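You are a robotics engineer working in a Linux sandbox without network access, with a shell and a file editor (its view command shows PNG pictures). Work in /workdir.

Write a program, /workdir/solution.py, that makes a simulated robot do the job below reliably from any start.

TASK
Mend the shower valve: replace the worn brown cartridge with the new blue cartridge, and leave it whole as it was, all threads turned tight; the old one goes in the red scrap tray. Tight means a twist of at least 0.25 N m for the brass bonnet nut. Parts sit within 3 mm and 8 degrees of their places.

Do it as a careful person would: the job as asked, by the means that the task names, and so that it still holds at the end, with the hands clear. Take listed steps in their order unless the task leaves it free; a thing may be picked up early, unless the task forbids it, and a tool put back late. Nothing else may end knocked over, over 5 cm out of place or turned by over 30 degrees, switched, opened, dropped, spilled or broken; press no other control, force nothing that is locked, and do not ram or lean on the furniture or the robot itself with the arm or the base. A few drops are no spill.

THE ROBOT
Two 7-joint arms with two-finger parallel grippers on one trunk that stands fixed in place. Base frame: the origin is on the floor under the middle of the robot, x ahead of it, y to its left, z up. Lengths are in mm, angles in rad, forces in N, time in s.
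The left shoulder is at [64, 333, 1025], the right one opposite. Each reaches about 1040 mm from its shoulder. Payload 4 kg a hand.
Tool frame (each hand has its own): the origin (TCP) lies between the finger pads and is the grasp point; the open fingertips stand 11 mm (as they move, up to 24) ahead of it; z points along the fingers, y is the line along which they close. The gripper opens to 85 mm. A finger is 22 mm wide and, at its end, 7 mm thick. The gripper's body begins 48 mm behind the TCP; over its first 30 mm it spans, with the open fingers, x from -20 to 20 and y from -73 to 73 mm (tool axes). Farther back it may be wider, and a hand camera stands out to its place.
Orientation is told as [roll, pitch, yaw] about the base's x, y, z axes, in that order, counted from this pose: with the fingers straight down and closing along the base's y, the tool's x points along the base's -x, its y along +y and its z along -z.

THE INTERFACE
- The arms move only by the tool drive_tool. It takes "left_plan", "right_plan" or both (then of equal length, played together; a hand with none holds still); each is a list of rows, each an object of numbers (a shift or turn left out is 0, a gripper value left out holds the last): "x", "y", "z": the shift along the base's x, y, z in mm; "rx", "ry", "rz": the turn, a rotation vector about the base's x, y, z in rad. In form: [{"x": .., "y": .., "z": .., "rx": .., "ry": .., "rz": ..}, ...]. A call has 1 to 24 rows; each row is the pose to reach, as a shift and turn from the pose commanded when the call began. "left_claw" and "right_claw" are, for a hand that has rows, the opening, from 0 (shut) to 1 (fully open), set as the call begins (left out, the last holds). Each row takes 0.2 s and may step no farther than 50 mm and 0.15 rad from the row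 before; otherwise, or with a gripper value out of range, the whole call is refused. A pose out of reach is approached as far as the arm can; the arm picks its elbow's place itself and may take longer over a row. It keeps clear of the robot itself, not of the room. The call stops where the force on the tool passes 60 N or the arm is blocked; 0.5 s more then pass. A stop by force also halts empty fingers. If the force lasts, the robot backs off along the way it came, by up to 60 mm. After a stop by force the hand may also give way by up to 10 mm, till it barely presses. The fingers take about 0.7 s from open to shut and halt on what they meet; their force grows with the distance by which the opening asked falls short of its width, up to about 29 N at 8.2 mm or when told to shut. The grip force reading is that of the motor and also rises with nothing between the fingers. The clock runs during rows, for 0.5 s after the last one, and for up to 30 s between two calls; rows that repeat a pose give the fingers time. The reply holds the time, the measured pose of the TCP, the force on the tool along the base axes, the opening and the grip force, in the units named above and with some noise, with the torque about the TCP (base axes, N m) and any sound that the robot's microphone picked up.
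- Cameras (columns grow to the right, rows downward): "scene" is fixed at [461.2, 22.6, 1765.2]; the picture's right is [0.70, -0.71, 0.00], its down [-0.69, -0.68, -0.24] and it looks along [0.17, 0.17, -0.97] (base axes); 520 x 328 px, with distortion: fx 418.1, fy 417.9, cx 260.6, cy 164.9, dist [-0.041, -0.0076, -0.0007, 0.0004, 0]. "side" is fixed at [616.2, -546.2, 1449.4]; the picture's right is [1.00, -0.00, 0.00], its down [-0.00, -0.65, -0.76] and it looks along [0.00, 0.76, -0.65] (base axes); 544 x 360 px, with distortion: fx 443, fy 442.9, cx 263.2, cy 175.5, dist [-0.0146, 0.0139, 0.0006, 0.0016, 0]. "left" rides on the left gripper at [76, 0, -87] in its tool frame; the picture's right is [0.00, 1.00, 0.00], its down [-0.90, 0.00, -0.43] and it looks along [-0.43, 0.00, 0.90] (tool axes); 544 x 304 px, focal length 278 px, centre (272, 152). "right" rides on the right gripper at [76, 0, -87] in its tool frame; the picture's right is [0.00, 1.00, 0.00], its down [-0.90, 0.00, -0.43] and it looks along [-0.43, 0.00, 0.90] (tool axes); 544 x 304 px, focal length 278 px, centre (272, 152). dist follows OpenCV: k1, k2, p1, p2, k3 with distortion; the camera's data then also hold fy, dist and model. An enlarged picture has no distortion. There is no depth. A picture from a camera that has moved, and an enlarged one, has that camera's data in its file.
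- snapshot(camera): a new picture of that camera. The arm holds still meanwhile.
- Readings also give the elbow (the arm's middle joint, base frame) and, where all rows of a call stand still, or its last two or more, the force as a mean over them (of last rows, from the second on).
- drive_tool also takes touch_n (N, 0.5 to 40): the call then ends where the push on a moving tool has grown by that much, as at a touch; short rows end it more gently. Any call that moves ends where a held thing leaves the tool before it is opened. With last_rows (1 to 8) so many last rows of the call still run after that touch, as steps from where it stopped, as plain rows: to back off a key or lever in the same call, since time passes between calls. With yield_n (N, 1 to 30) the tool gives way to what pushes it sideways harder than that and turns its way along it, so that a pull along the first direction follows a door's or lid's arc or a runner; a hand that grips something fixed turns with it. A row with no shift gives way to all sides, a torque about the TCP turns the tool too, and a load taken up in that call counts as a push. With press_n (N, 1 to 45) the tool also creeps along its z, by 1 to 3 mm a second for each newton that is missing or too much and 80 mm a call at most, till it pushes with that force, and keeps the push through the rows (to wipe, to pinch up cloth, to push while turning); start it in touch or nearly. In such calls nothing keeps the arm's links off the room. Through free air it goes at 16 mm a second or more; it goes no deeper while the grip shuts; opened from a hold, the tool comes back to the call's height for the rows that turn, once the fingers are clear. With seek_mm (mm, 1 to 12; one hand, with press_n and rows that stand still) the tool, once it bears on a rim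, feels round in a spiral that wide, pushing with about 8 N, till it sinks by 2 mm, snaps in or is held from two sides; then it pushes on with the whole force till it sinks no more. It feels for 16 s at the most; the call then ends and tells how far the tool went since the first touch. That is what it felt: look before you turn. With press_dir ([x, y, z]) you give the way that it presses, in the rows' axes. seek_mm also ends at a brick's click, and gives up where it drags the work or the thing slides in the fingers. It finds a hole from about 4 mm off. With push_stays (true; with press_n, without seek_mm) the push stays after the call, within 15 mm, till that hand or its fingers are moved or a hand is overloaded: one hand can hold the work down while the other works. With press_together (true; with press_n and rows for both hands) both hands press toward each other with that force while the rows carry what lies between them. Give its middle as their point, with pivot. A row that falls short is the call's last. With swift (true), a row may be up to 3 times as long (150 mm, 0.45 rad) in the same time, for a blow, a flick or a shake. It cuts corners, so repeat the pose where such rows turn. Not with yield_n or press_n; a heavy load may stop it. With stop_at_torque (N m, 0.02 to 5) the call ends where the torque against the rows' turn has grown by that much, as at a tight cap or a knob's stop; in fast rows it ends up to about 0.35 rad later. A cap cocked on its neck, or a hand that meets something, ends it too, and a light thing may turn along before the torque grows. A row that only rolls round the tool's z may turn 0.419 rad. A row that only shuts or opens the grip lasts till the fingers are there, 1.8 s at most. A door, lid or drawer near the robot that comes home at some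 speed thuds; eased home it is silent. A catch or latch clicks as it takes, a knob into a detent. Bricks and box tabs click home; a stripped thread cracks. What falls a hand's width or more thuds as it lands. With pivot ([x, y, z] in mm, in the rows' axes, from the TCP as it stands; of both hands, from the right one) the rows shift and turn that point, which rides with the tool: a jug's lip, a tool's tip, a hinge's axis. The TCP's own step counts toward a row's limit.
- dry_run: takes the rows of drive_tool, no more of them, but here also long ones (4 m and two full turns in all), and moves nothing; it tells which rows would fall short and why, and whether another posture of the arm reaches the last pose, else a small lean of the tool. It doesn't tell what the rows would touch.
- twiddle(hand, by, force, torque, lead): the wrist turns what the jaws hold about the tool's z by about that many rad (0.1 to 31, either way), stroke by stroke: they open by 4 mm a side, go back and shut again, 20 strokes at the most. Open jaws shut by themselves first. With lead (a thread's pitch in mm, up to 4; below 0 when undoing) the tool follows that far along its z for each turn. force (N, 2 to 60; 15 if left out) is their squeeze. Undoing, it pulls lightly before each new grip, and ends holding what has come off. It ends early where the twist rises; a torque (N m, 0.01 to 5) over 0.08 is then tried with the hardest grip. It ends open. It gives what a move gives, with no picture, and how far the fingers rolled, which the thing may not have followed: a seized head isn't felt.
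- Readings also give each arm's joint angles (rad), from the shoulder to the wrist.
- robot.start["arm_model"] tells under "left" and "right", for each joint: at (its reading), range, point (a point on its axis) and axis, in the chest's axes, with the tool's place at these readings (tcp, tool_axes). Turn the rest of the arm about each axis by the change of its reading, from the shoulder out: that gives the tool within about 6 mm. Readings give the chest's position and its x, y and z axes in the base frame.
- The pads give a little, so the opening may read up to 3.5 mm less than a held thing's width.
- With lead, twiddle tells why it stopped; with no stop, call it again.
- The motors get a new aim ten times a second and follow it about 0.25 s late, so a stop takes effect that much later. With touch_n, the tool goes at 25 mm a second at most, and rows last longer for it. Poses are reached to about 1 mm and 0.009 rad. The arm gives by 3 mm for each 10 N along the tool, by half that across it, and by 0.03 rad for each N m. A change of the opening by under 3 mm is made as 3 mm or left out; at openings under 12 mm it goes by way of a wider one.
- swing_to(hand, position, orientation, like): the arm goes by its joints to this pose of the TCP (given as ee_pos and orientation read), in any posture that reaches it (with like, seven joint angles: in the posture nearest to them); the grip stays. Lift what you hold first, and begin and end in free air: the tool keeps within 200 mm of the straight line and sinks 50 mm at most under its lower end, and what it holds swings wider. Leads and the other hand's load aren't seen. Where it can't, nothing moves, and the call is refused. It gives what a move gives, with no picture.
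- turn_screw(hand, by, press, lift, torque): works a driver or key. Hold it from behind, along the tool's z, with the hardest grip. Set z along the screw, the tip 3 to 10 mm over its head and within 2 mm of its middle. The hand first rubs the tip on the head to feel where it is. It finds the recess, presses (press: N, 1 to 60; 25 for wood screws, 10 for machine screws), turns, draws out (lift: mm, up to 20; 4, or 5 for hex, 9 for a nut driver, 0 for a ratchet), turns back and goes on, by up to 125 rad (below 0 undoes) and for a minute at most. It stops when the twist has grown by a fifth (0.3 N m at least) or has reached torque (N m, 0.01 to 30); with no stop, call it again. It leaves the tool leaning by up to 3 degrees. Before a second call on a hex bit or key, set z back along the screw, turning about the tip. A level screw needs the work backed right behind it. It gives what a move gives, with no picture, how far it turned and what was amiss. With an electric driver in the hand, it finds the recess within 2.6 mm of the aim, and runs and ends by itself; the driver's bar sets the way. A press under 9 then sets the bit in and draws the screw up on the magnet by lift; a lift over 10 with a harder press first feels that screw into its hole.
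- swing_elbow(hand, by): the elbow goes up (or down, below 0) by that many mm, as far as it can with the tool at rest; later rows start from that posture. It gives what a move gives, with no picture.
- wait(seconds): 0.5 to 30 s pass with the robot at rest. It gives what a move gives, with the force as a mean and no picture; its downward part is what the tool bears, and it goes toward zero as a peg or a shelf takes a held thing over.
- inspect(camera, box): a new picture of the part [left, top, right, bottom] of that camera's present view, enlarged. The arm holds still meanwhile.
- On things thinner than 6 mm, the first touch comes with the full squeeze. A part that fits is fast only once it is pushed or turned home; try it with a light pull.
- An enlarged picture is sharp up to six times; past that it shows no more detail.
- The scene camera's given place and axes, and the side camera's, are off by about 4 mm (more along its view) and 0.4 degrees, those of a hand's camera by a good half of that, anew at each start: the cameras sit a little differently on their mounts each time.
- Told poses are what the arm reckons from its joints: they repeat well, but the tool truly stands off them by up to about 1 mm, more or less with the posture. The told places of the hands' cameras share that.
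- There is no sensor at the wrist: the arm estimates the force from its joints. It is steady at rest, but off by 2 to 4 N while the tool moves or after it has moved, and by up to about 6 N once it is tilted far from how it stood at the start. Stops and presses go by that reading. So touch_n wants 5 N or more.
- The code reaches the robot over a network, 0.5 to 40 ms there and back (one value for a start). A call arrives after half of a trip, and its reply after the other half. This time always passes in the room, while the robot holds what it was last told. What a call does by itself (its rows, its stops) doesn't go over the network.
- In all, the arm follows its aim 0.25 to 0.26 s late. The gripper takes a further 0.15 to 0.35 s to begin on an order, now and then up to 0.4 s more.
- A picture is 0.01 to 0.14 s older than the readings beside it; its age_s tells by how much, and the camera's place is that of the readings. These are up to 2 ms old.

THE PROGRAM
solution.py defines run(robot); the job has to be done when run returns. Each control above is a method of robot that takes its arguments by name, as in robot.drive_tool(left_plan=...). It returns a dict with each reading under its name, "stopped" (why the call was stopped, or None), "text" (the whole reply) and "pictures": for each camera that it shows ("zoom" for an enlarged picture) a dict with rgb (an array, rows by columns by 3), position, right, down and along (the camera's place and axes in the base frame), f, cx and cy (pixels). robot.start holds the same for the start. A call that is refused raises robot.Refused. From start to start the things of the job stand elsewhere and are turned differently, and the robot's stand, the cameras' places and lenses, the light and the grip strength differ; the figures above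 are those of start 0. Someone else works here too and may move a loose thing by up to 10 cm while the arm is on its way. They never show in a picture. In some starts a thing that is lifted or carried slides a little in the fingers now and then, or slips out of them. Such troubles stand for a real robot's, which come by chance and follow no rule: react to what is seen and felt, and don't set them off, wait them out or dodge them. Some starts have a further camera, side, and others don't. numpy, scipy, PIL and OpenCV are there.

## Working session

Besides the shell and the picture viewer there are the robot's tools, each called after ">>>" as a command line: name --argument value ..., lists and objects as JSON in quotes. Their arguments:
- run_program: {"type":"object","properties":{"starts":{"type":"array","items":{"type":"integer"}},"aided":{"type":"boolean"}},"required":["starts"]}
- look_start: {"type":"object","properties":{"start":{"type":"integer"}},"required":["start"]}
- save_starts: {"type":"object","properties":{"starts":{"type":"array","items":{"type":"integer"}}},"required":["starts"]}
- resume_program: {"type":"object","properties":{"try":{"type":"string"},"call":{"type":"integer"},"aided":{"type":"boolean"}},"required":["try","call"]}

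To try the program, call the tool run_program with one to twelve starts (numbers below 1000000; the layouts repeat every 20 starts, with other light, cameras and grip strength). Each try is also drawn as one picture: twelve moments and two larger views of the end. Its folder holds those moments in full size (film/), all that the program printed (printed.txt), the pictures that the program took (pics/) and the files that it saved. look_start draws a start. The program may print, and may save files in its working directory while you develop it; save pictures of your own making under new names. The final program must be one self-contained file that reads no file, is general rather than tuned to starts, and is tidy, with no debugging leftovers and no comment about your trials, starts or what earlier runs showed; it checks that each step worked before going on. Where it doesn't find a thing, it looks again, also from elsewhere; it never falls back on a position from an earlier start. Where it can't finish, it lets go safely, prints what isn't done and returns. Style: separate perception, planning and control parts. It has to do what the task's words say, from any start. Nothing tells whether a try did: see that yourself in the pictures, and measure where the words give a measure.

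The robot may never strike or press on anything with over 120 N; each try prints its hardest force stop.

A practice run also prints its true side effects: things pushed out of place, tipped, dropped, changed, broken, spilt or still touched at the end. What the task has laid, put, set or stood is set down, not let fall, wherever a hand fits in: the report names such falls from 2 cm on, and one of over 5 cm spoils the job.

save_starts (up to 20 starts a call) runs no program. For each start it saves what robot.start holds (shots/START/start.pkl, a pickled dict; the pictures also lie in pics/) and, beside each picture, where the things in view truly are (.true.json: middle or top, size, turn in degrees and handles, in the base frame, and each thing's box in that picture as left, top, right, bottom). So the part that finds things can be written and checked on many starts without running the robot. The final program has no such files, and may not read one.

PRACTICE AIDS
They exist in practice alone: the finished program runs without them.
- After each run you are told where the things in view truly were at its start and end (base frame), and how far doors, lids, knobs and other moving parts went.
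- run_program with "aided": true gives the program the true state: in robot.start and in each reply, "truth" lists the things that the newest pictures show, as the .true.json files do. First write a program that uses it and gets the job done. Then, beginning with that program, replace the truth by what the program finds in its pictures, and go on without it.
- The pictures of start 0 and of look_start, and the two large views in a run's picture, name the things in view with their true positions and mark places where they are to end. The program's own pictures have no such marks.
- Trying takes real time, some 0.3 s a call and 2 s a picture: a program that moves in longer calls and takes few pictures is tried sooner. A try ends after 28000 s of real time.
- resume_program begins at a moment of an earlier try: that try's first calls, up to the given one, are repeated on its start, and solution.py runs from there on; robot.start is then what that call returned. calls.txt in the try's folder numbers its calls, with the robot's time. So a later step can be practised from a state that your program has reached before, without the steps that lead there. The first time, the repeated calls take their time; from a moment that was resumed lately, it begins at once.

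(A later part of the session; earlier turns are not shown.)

View /workdir/tmp/sheet_scene.jpg

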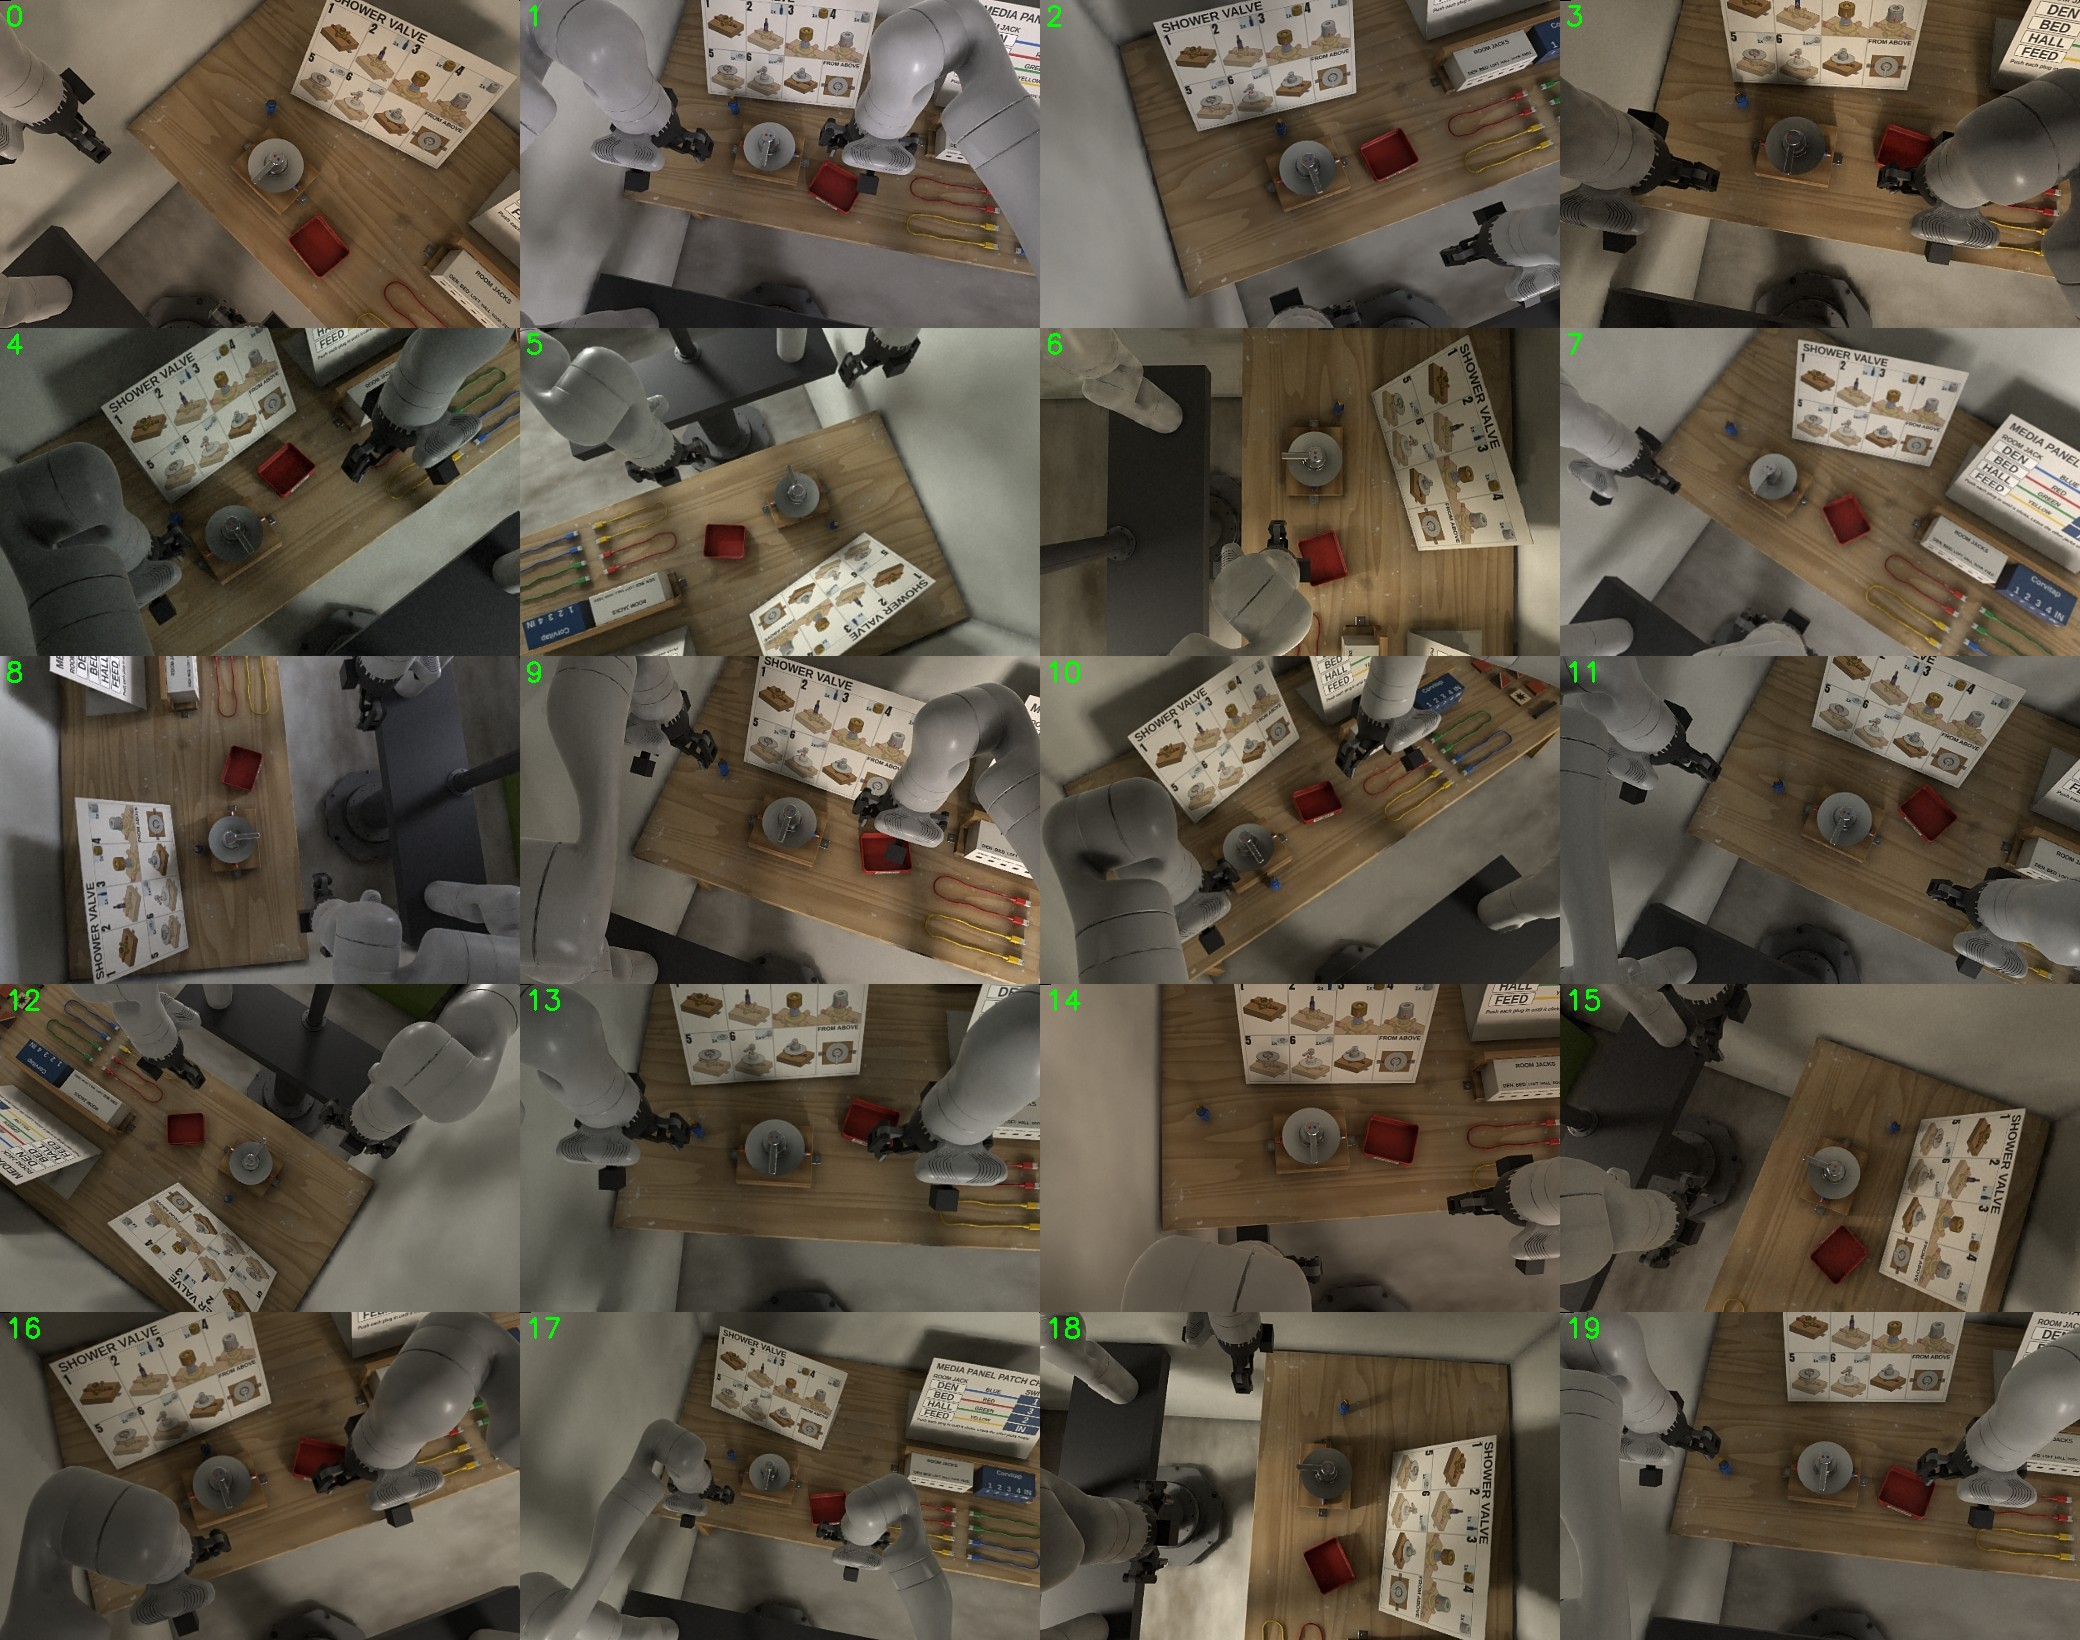

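```bash
cd /workdir; cat > lib0.py <<'EOF'
import numpy as np, cv2, pickle, time
from scipy.spatial.transform import Rotation as Rot
R0=np.diag([-1.,1.,-1.])
def rot_of(rpy): return Rot.from_euler('xyz',rpy).as_matrix()@R0
def Rz(a): return Rot.from_rotvec([0,0,a]).as_matrix()
def Ry(a): return Rot.from_rotvec([0,a,0]).as_matrix()
def Rx(a): return Rot.from_rotvec([a,0,0]).as_matrix()
class Arm:
    def __init__(s,robot,hand):
        s.r=robot; s.h=hand; s.last=robot.start; s.sync()
    def sync(s):
        s.p=np.array(s.last[s.h+'_ee_pos'],float); s.R=rot_of(s.last[s.h+'_orientation'])
    def show(s,tag=''):
        l=s.last;h=s.h
        print(tag,'t',l['clock'],'p',l[h+'_ee_pos'],'o',l[h+'_orientation'],'F',l[h+'_force'],'T',l[h+'_ft_torque'],'w',l[h+'_grip_width'],'gf',l[h+'_grip_force'],'q',l[h+'_joint angles'],'stop',l['stopped'])
    def go(s,p=None,R=None,claw=None,step=45,astep=0.14,hold=0,**kw):
        p=s.p.copy() if p is None else np.array(p,float); R=s.R.copy() if R is None else R
        while True:
            d=p-s.p; rv=Rot.from_matrix(R@s.R.T).as_rotvec()
            n=max(1,int(np.ceil(max(np.linalg.norm(d)/step,np.linalg.norm(rv)/astep))))
            m=min(n,24-hold)
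            rows=[dict(zip(['x','y','z','rx','ry','rz'],map(float,np.r_[d,rv]*(i+1)/n))) for i in range(m)]
            if m==n: rows+=[rows[-1]]*hold
            a={s.h+'_plan':rows}
            if claw is not None: a[s.h+'_claw']=float(claw)
            s.last=s.r.drive_tool(**a,**kw)
            if s.last['stopped']: s.sync(); return s.last
            s.p=s.p+d*m/n; s.R=Rot.from_rotvec(rv*m/n).as_matrix()@s.R
            if m==n: return s.last
def keep(res,name,cam=None):
    pics=res['pictures']
    p=pics[cam] if cam else list(pics.values())[0]
    cv2.imwrite(name+'.png',p['rgb'][:,:,::-1]); pickle.dump(p,open(name+'.pkl','wb'))
    return p
EOF
cat lib0.py > solution.py; cat >> solution.py <<'EOF'
def run(robot):
    L=Arm(robot,'left')
    r=robot.inspect(camera='scene',box=[290,0,520,170]); print(r['text']); print({k:(v if k!='rgb' else v.shape) for k,v in r['pictures']['zoom'].items()}); keep(r,'leaf_scene')
    r=robot.inspect(camera='side',box=[225,140,335,260]); keep(r,'valve_side');print({k:(v if k!='rgb' else v.shape) for k,v in r['pictures']['zoom'].items()})
    r=L.go([640,130,1120],Ry(-0.35)@R0); print(r['text']); print(list(r['pictures']))
    r=robot.snapshot(camera='left'); keep(r,'a1')
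    r=L.go([560,160,1000],R0); L.show()
    r=robot.snapshot(camera='left'); keep(r,'a2')
    r=L.go([610,160,930],R0); L.show()
    r=robot.snapshot(camera='left'); keep(r,'a3')
    r=robot.inspect(camera='left',box=[172,100,372,260]); keep(r,'a3z');print({k:(v if k!='rgb' else v.shape) for k,v in r['pictures']['zoom'].items()})
    r=L.go([640,160,1100],R0); L.show()
    r=L.go([720,80,1100],Rz(-0.2)@Ry(-0.3)@R0); L.show()
    r=robot.snapshot(camera='left'); keep(r,'a4')
    for i,b in enumerate([[100,0,272,110],[272,0,444,110],[100,100,272,210],[272,100,444,210]]):
        keep(robot.inspect(camera='left',box=b),f'a4z{i}')
EOF
```

```text
(no output)
```

>>> run_program --starts '[0]' --aided true

```text
start 0: the program ran to its end; ended at 7 s after 16 calls; force stops 0; side effects: none; picture: runs/002_start0/film.png
truly, at the start (base frame, mm): new blue cartridge middle [757.0, 282.0, 783.0], turned -133.0 degrees; chrome sleeve middle [645.0, 160.0, 833.0], turned -90.0 degrees; round trim plate middle [645.0, 160.0, 824.0], turned -90.0 degrees; lever handle middle [615.0, 160.0, 872.0], turned -90.0 degrees; shower scrap top [584.0, -41.0, 744.0], turned -97.0 degrees; red scrap tray middle [584.0, -41.0, 754.0], turned -97.0 degrees
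truly, at the end (base frame, mm): new blue cartridge middle [757.0, 282.0, 783.0], turned -133.0 degrees; chrome sleeve middle [645.0, 160.0, 833.0], turned -90.0 degrees; round trim plate middle [645.0, 160.0, 824.0], turned -90.0 degrees; lever handle middle [615.0, 160.0, 872.0], turned -90.0 degrees; shower scrap top [584.0, -41.0, 744.0], turned -97.0 degrees; valve leaflet middle [973.0, 99.0, 873.0], turned -75.0 degrees; red scrap tray middle [584.0, -41.0, 754.0], turned -97.0 degrees
1.88 times; it has an f, cx and cy of its own
{'position': array([ 461.2,   22.6, 1765.2]), 'right': array([ 0.6993, -0.7148,  0.    ]), 'down': array([-0.6943, -0.6793, -0.2377]), 'along': array([ 0.1699,  0.1663, -0.9713]), 'f': 785.8, 'cx': 15.7, 'cy': 317.4, 'age_s': 0.054, 'rgb': (327, 520, 3)}
{'position': array([ 616.2, -546.2, 1449.4]), 'right': array([ 1.   , -0.001,  0.   ]), 'down': array([-7.000e-04, -6.461e-01, -7.632e-01]), 'along': array([ 0.0008,  0.7632, -0.6461]), 'f': 1322.5, 'cx': 221.9, 'cy': 105.9, 'age_s': 0.098, 'rgb': (358, 544, 3)}
clock: 2.2
left_ee_pos: [640.2, 129.9, 1120.5]
left_orientation: [0.007, -0.347, -0.003]
left_force: [-0.3, 2.0, 1.3]
left_ft_torque: [-0.26, -0.01, -0.14]
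left_grip_width: 85.2
left_grip_force: 0.0
left_joint angles: [0.955, 0.707, 1.309, 1.044, -0.724, 1.464, -3.061]
left_elbow: [229.1, 109.1, 1341.1]
right_ee_pos: [374.3, -41.7, 1119.8]
right_orientation: [0.002, -0.003, 0.002]
right_force: [-0.5, 0.6, 0.4]
right_ft_torque: [-0.06, -0.1, 0.01]
right_grip_width: 85.2
right_grip_force: 0.0
right_joint angles: [0.745, 0.267, 0.005, 1.309, 0.0, 1.564, 2.405]
right_elbow: [145.1, -259.0, 1431.0]
left joints allow a turn about the tool's z of: [6.283, 0.0]
chest position: [0.1, -0.1, 1024.6]
chest axes: [[1.0, 0.0, 0.0], [0.0, 1.0, 0.0], [0.0, 0.0, 1.0]]
[]
 t 3.5 p [559.5, 160.9, 1000.4] o [0.002, 0.0, -0.002] F [-0.3, 1.1, 2.1] T [-0.24, 0.02, 0.0] w 85.2 gf 0.1 q [0.902, 0.764, 1.196, 1.278, -0.698, 1.536, -2.943] stop None
 t 4.4 p [610.0, 160.0, 930.2] o [0.003, 0.004, -0.002] F [-0.2, 0.3, 0.8] T [-0.11, 0.03, -0.09] w 85.2 gf 0.1 q [0.789, 0.922, 1.129, 1.197, -0.805, 1.477, -2.922] stop None
{'position': array([ 534.6,  161.3, 1016.7]), 'right': array([0.0012, 1.    , 0.0027]), 'down': array([ 0.9045, -0.0022,  0.4264]), 'along': array([ 0.4265,  0.0019, -0.9045]), 'f': 528.9, 'cx': 272.0, 'cy': 98.8, 'age_s': 0.018, 'rgb': (304, 544, 3)}
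 t 6.2 p [637.0, 160.6, 1088.4] o [0.004, 0.0, -0.002] F [1.1, -0.3, 1.8] T [-0.07, 0.15, -0.05] w 85.2 gf 0.1 q [0.597, 0.969, 1.543, 0.581, -1.187, 2.051, -3.068] stop None
 t 7.3 p [716.6, 81.7, 1088.0] o [0.005, -0.298, -0.206] F [-2.0, 1.8, 1.0] T [-0.41, -0.16, -0.24] w 85.2 gf 0.0 q [0.682, 1.0, 1.562, 0.559, -1.278, 1.747, -2.997] stop None
```

```bash
cd /workdir; ls -R runs/002_start0; cat runs/002_start0/calls.txt; cat > sheet.py <<'EOF'
import sys,cv2,numpy as np
# sheet.py out cols scale files...
out,cols,sc=sys.argv[1],int(sys.argv[2]),float(sys.argv[3]); fs=sys.argv[4:]
ims=[cv2.resize(cv2.imread(f),None,fx=sc,fy=sc,interpolation=cv2.INTER_CUBIC) for f in fs]
H=max(i.shape[0] for i in ims);W=max(i.shape[1] for i in ims)
rows=(len(ims)+cols-1)//cols
S=np.zeros((rows*H,cols*W,3),np.uint8)
for k,(i,f) in enumerate(zip(ims,fs)):
    cv2.putText(i,'/'.join(f.split('/')[-2:])[:-4],(3,14),0,0.45,(0,255,0),1)
    S[k//cols*H:k//cols*H+i.shape[0],k%cols*W:k%cols*W+i.shape[1]]=i
cv2.imwrite(out,S,[1,92] if out.endswith('jpg') else [])
EOF
cd runs/002_start0; python3 ../../sheet.py ../../tmp/s.jpg 3 1.2 leaf_scene.png valve_side.png a1.png a2.png a3.png a3z.png a4.png a4z?.png
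```

```text
runs/002_start0:
a1.pkl
a1.png
a2.pkl
a2.png
a3.pkl
a3.png
a3z.pkl
a3z.png
a4.pkl
a4.png
a4z0.pkl
a4z0.png
a4z1.pkl
a4z1.png
a4z2.pkl
a4z2.png
a4z3.pkl
a4z3.png
calls.txt
film
film.png
leaf_scene.pkl
leaf_scene.png
pics
printed.txt
solution.py
valve_side.pkl
valve_side.png

runs/002_start0/film:
00_0s.png
01_0s.png
02_0s.png
03_6s.png
04_6s.png
05_6s.png
06_6s.png
07_6s.png
08_6s.png
09_7s.png
10_7s.png
11_7s.png

runs/002_start0/pics:
000_left.json
000_left.png
000_right.json
000_right.png
000_scene.json
000_scene.png
000_side.json
000_side.png
001_zoom.json
001_zoom.png
002_zoom.json
002_zoom.png
004_left.json
004_left.png
006_left.json
006_left.png
008_left.json
008_left.png
009_zoom.json
009_zoom.png
013_left.json
013_left.png
014_zoom.json
014_zoom.png
015_zoom.json
015_zoom.png
016_zoom.json
016_zoom.png
017_zoom.json
017_zoom.png
1 0.0 s inspect
2 0.1 s inspect
3 2.2 s drive_tool
4 2.2 s snapshot
5 3.5 s drive_tool
6 3.5 s snapshot
7 4.4 s drive_tool
8 4.4 s snapshot
9 4.4 s inspect
10 6.2 s drive_tool
11 7.3 s drive_tool
12 7.3 s snapshot
13 7.4 s inspect
14 7.4 s inspect
15 7.4 s inspect
16 7.4 s inspect
```

View /workdir/tmp/s.jpg

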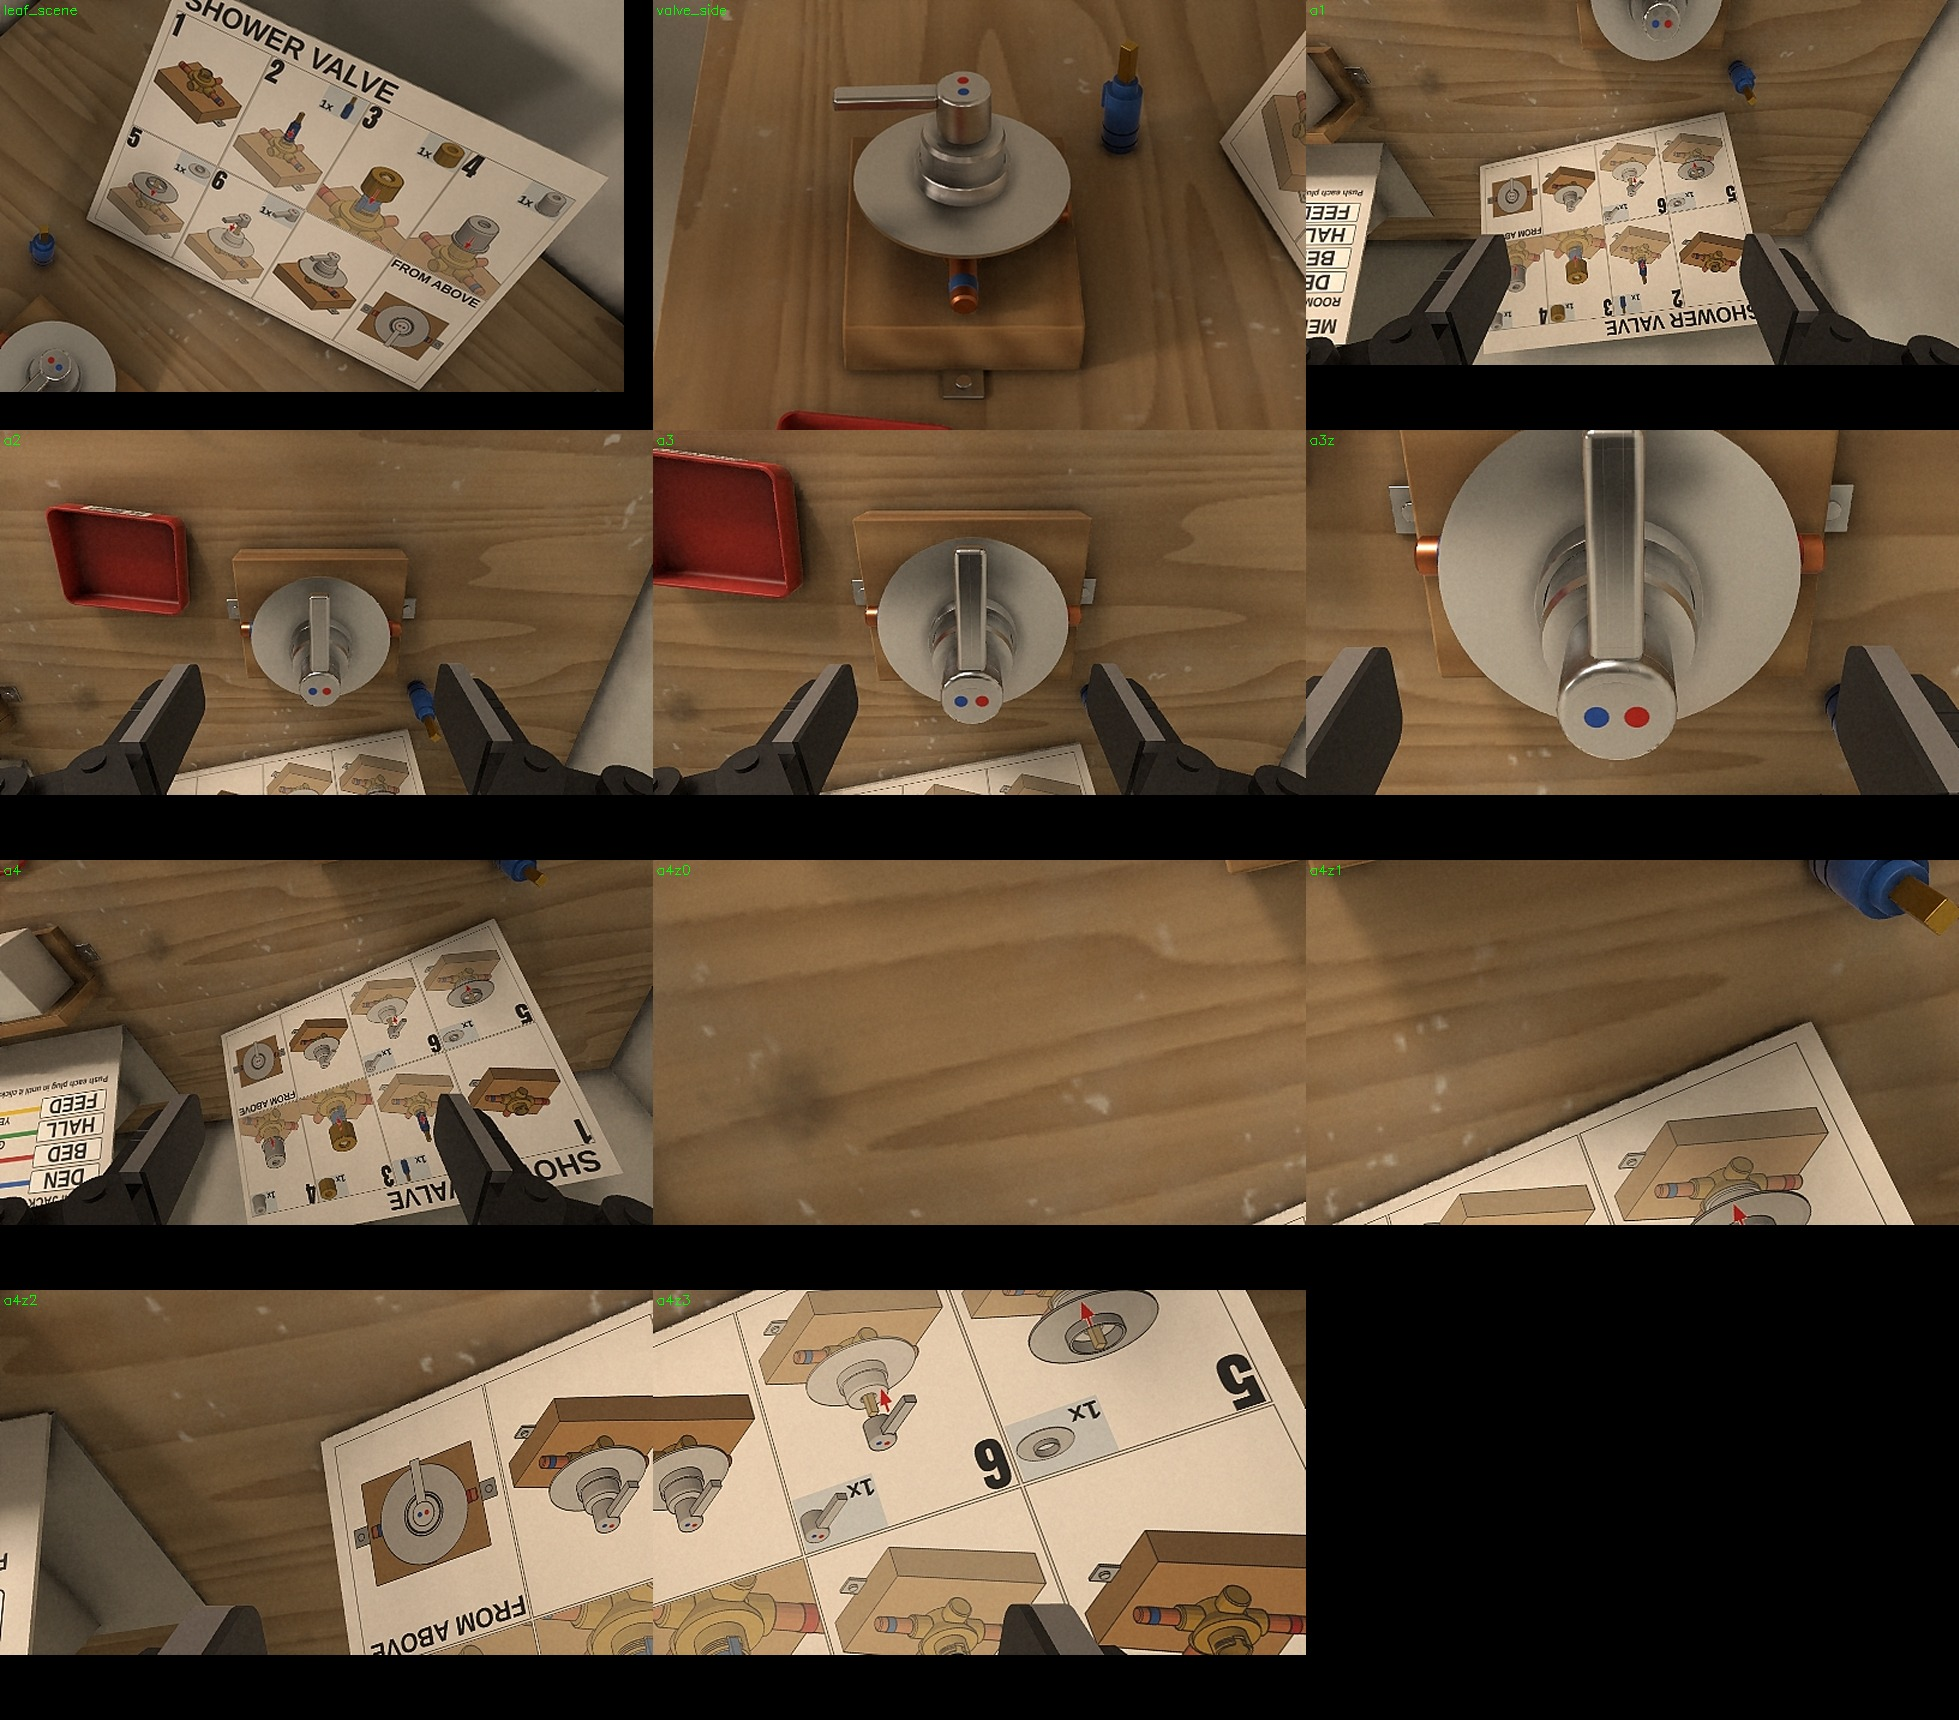

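```bash
cd /workdir; cat lib0.py > solution.py; cat >> solution.py <<'EOF'
def run(robot):
    for i,(u,v) in enumerate([(340,38),(378,58),(420,76),(462,97),(318,84),(353,104),(390,122),(428,141)]):
        keep(robot.inspect(camera='scene',box=[u-43,max(0,v-27),u+43,max(0,v-27)+54]),f'p{i}')
    keep(robot.inspect(camera='side',box=[235,148,325,208]),'s1')
    keep(robot.inspect(camera='side',box=[280,138,370,198]),'s2')
EOF
```

```text
(no output)
```

>>> run_program --starts '[0]' --aided true

```text
start 0: the program ran to its end; ended at 0 s after 10 calls; force stops 0; side effects: none; picture: runs/003_start0/film.png
truly, at the start (base frame, mm): new blue cartridge middle [757.0, 282.0, 783.0], turned -133.0 degrees; chrome sleeve middle [645.0, 160.0, 833.0], turned -90.0 degrees; round trim plate middle [645.0, 160.0, 824.0], turned -90.0 degrees; lever handle middle [615.0, 160.0, 872.0], turned -90.0 degrees; shower scrap top [584.0, -41.0, 744.0], turned -97.0 degrees; red scrap tray middle [584.0, -41.0, 754.0], turned -97.0 degrees
truly, at the end (base frame, mm): new blue cartridge middle [757.0, 282.0, 783.0], turned -133.0 degrees; chrome sleeve middle [645.0, 160.0, 833.0], turned -90.0 degrees; round trim plate middle [645.0, 160.0, 824.0], turned -90.0 degrees; lever handle middle [615.0, 160.0, 872.0], turned -90.0 degrees; shower scrap top [584.0, -41.0, 744.0], turned -97.0 degrees; red scrap tray middle [584.0, -41.0, 754.0], turned -97.0 degrees
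```

```bash
cd /workdir/runs/003_start0; python3 ../../sheet.py ../../tmp/s.jpg 3 1.25 p?.png s?.png
```

```text
(no output)
```

View /workdir/tmp/s.jpg

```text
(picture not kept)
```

```bash
cd /workdir; cat >> lib0.py <<'EOF'
def truth(res,only=None):
    t=res.get('truth')
    for x in (t if isinstance(t,list) else t.get('things',[])) if t else []:
        if only is None or any(o in x['name'] for o in only): print('   T',{k:v for k,v in x.items() if k!='box'})
def extra(res):
    print('   X',[l for l in res['text'].split('\n') if not l.startswith(('left_','right_','chest','clock'))], [k for k in res if not k.startswith(('left_','right_','chest','clock'))])
EOF
cat lib0.py > solution.py; cat >> solution.py <<'EOF'
def run(robot):
    L=Arm(robot,'left')
    Y=Rz(-np.pi/2)@R0
    L.go([560,200,1000],Y); L.show()
    for tgt in ([770,185,810],[757,282,810],[748,127,810],[668,-122,810],[645,110,1000],[400,400,760],[330,300,760]):
        d=np.array(tgt)-L.p
        r=robot.dry_run(left_plan=[dict(x=d[0],y=d[1],z=d[2])]); print(tgt,r['text'],[k for k in r])
    Y=Rz(-np.pi+1e-3)@R0
    L.go([645,160,940],Y); L.show()
    keep(robot.snapshot(camera='left'),'b0')
    L.go([645,160,882],claw=0.6); L.show('at')
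    r=L.go(claw=0,hold=3); L.show('grip'); extra(r)
    r=robot.snapshot(camera='left');keep(r,'b1'); truth(r)
    for i in range(8):
        r=L.go(L.p+[0,0,3],step=1.5,hold=1); L.show('up'); extra(r)
    L.go([645,160,930]); L.show()
    r=robot.snapshot(camera='left');keep(r,'b2'); truth(r)
    L.go([560,300,930]); L.go([560,300,780]); L.show()
    r=L.go([560,300,755],touch_n=6); L.show('down'); extra(r)
    r=L.go(claw=0.7,hold=3); L.show()
    L.go([560,300,850]);
    r=robot.snapshot(camera='left');keep(r,'b3'); truth(r)
    L.go([560,300,930]); L.go([645,160,930],Rz(-np.pi/2)@R0,claw=1)
    r=robot.snapshot(camera='left');keep(r,'b4'); truth(r)
    L.go([645,160,838]); L.show()
    r=L.go(claw=0,hold=3); L.show('grip'); extra(r)
    r=robot.snapshot(camera='left');keep(r,'b5'); truth(r)
    for i in range(8):
        r=L.go(L.p+[0,0,3],step=1.5,hold=1); L.show('up'); extra(r)
    L.go([645,160,920]); L.show()
    r=robot.snapshot(camera='left');keep(r,'b6'); truth(r)
    keep(robot.inspect(camera='side',box=[225,140,335,260]),'b7')
EOF
```

```text
(no output)
```

>>> run_program --starts '[0]' --aided true

```text
start 0: the program ran to its end; ended at 42 s after 46 calls; force stops 0; side effects: shower plate is still touched; picture: runs/004_start0/film.png
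truly, at the start (base frame, mm): new blue cartridge middle [757.0, 282.0, 783.0], turned -133.0 degrees; chrome sleeve middle [645.0, 160.0, 833.0], turned -90.0 degrees; round trim plate middle [645.0, 160.0, 824.0], turned -90.0 degrees; lever handle middle [615.0, 160.0, 872.0], turned -90.0 degrees; shower scrap top [584.0, -41.0, 744.0], turned -97.0 degrees; red scrap tray middle [584.0, -41.0, 754.0], turned -97.0 degrees
truly, at the end (base frame, mm): new blue cartridge middle [757.0, 282.0, 783.0], turned -133.0 degrees; chrome sleeve middle [645.0, 160.0, 833.0], turned -90.0 degrees; round trim plate middle [645.0, 160.0, 903.0], turned -90.0 degrees; lever handle middle [531.0, 302.0, 755.0], turned -90.0 degrees; worn brown cartridge middle [643.0, 160.0, 837.0], turned -90.0 degrees; shower scrap top [584.0, -41.0, 744.0], turned -97.0 degrees; red scrap tray middle [584.0, -41.0, 754.0], turned -97.0 degrees; valve leaflet middle [973.0, 99.0, 873.0], turned -75.0 degrees
 allow a turn about the tool's z of: [5.411, -1.571]"] ['stopped', 'text', "left joints allow a turn about the tool's z of", 'truth', 'pictures']
up t 38.5 p [645.0, 159.3, 855.8] o [0.002, -0.004, -1.571] F [-0.9, -0.6, -1.3] T [0.0, -0.21, -0.13] w 55.6 gf 29.2 q [0.55, 0.92, 0.592, 1.14, -0.496, 1.216, -1.548] stop None
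   X ["left joints allow a turn about the tool's z of: [5.411, -1.571]"] ['stopped', 'text', "left joints allow a turn about the tool's z of", 'truth', 'pictures']
up t 39.6 p [644.6, 159.8, 859.0] o [0.0, -0.002, -1.571] F [0.5, 1.5, -0.5] T [-0.27, 0.18, -0.16] w 55.6 gf 28.4 q [0.55, 0.915, 0.593, 1.138, -0.494, 1.222, -1.548] stop None
   X ["left joints allow a turn about the tool's z of: [5.411, -1.571]"] ['stopped', 'text', "left joints allow a turn about the tool's z of", 'truth', 'pictures']
up t 40.7 p [644.9, 159.9, 862.7] o [0.002, -0.004, -1.571] F [-0.2, 0.4, -0.3] T [-0.12, 0.02, -0.11] w 55.6 gf 28.0 q [0.548, 0.911, 0.595, 1.133, -0.492, 1.23, -1.55] stop None
   X ["left joints allow a turn about the tool's z of: [5.236, -1.571]"] ['stopped', 'text', "left joints allow a turn about the tool's z of", 'truth', 'pictures']
 t 41.6 p [644.2, 159.6, 920.2] o [0.0, -0.002, -1.571] F [0.1, 0.4, -2.0] T [-0.02, 0.07, 0.06] w 55.6 gf 28.5 q [0.543, 0.857, 0.609, 1.045, -0.459, 1.363, -1.583] stop None
   T {'name': 'new blue cartridge', 'centre': [757.0, 282.0, 783.0], 'size': [25.0, 28.0, 86.0], 'yaw': -133.0, 'tilt': 0, 'foot_top_z': [740.0, 826.0]}
   T {'name': 'chrome sleeve', 'centre': [645.0, 160.0, 833.0], 'size': [56.0, 56.0, 46.0], 'yaw': -90.0, 'tilt': 0, 'foot_top_z': [810.0, 856.0]}
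   T {'name': 'round trim plate', 'centre': [645.0, 160.0, 903.0], 'size': [126.0, 126.0, 20.0], 'yaw': -90.0, 'tilt': 0, 'foot_top_z': [893.0, 913.0]}
   T {'name': 'lever handle', 'centre': [531.0, 302.0, 755.0], 'size': [32.0, 91.0, 30.0], 'yaw': -90.0, 'tilt': 0, 'foot_top_z': [740.0, 770.0]}
   T {'name': 'worn brown cartridge', 'centre': [643.0, 160.0, 837.0], 'size': [25.0, 28.0, 86.0], 'yaw': -90.0, 'tilt': 0, 'foot_top_z': [794.0, 880.0]}
   T {'name': 'shower scrap', 'top': [584.0, -41.0, 744.0], 'size': [114.0, 94.0], 'yaw': -97.0}
   T {'name': 'red scrap tray', 'centre': [584.0, -41.0, 754.0], 'size': [120.0, 100.0, 28.0], 'yaw': -97.0, 'tilt': 0, 'foot_top_z': [740.0, 768.0]}
   T {'name': 'valve leaflet', 'centre': [973.0, 99.0, 873.0], 'size': [420.0, 193.0, 265.0], 'yaw': -75.0, 'tilt': 0, 'foot_top_z': [740.0, 1005.0]}
```

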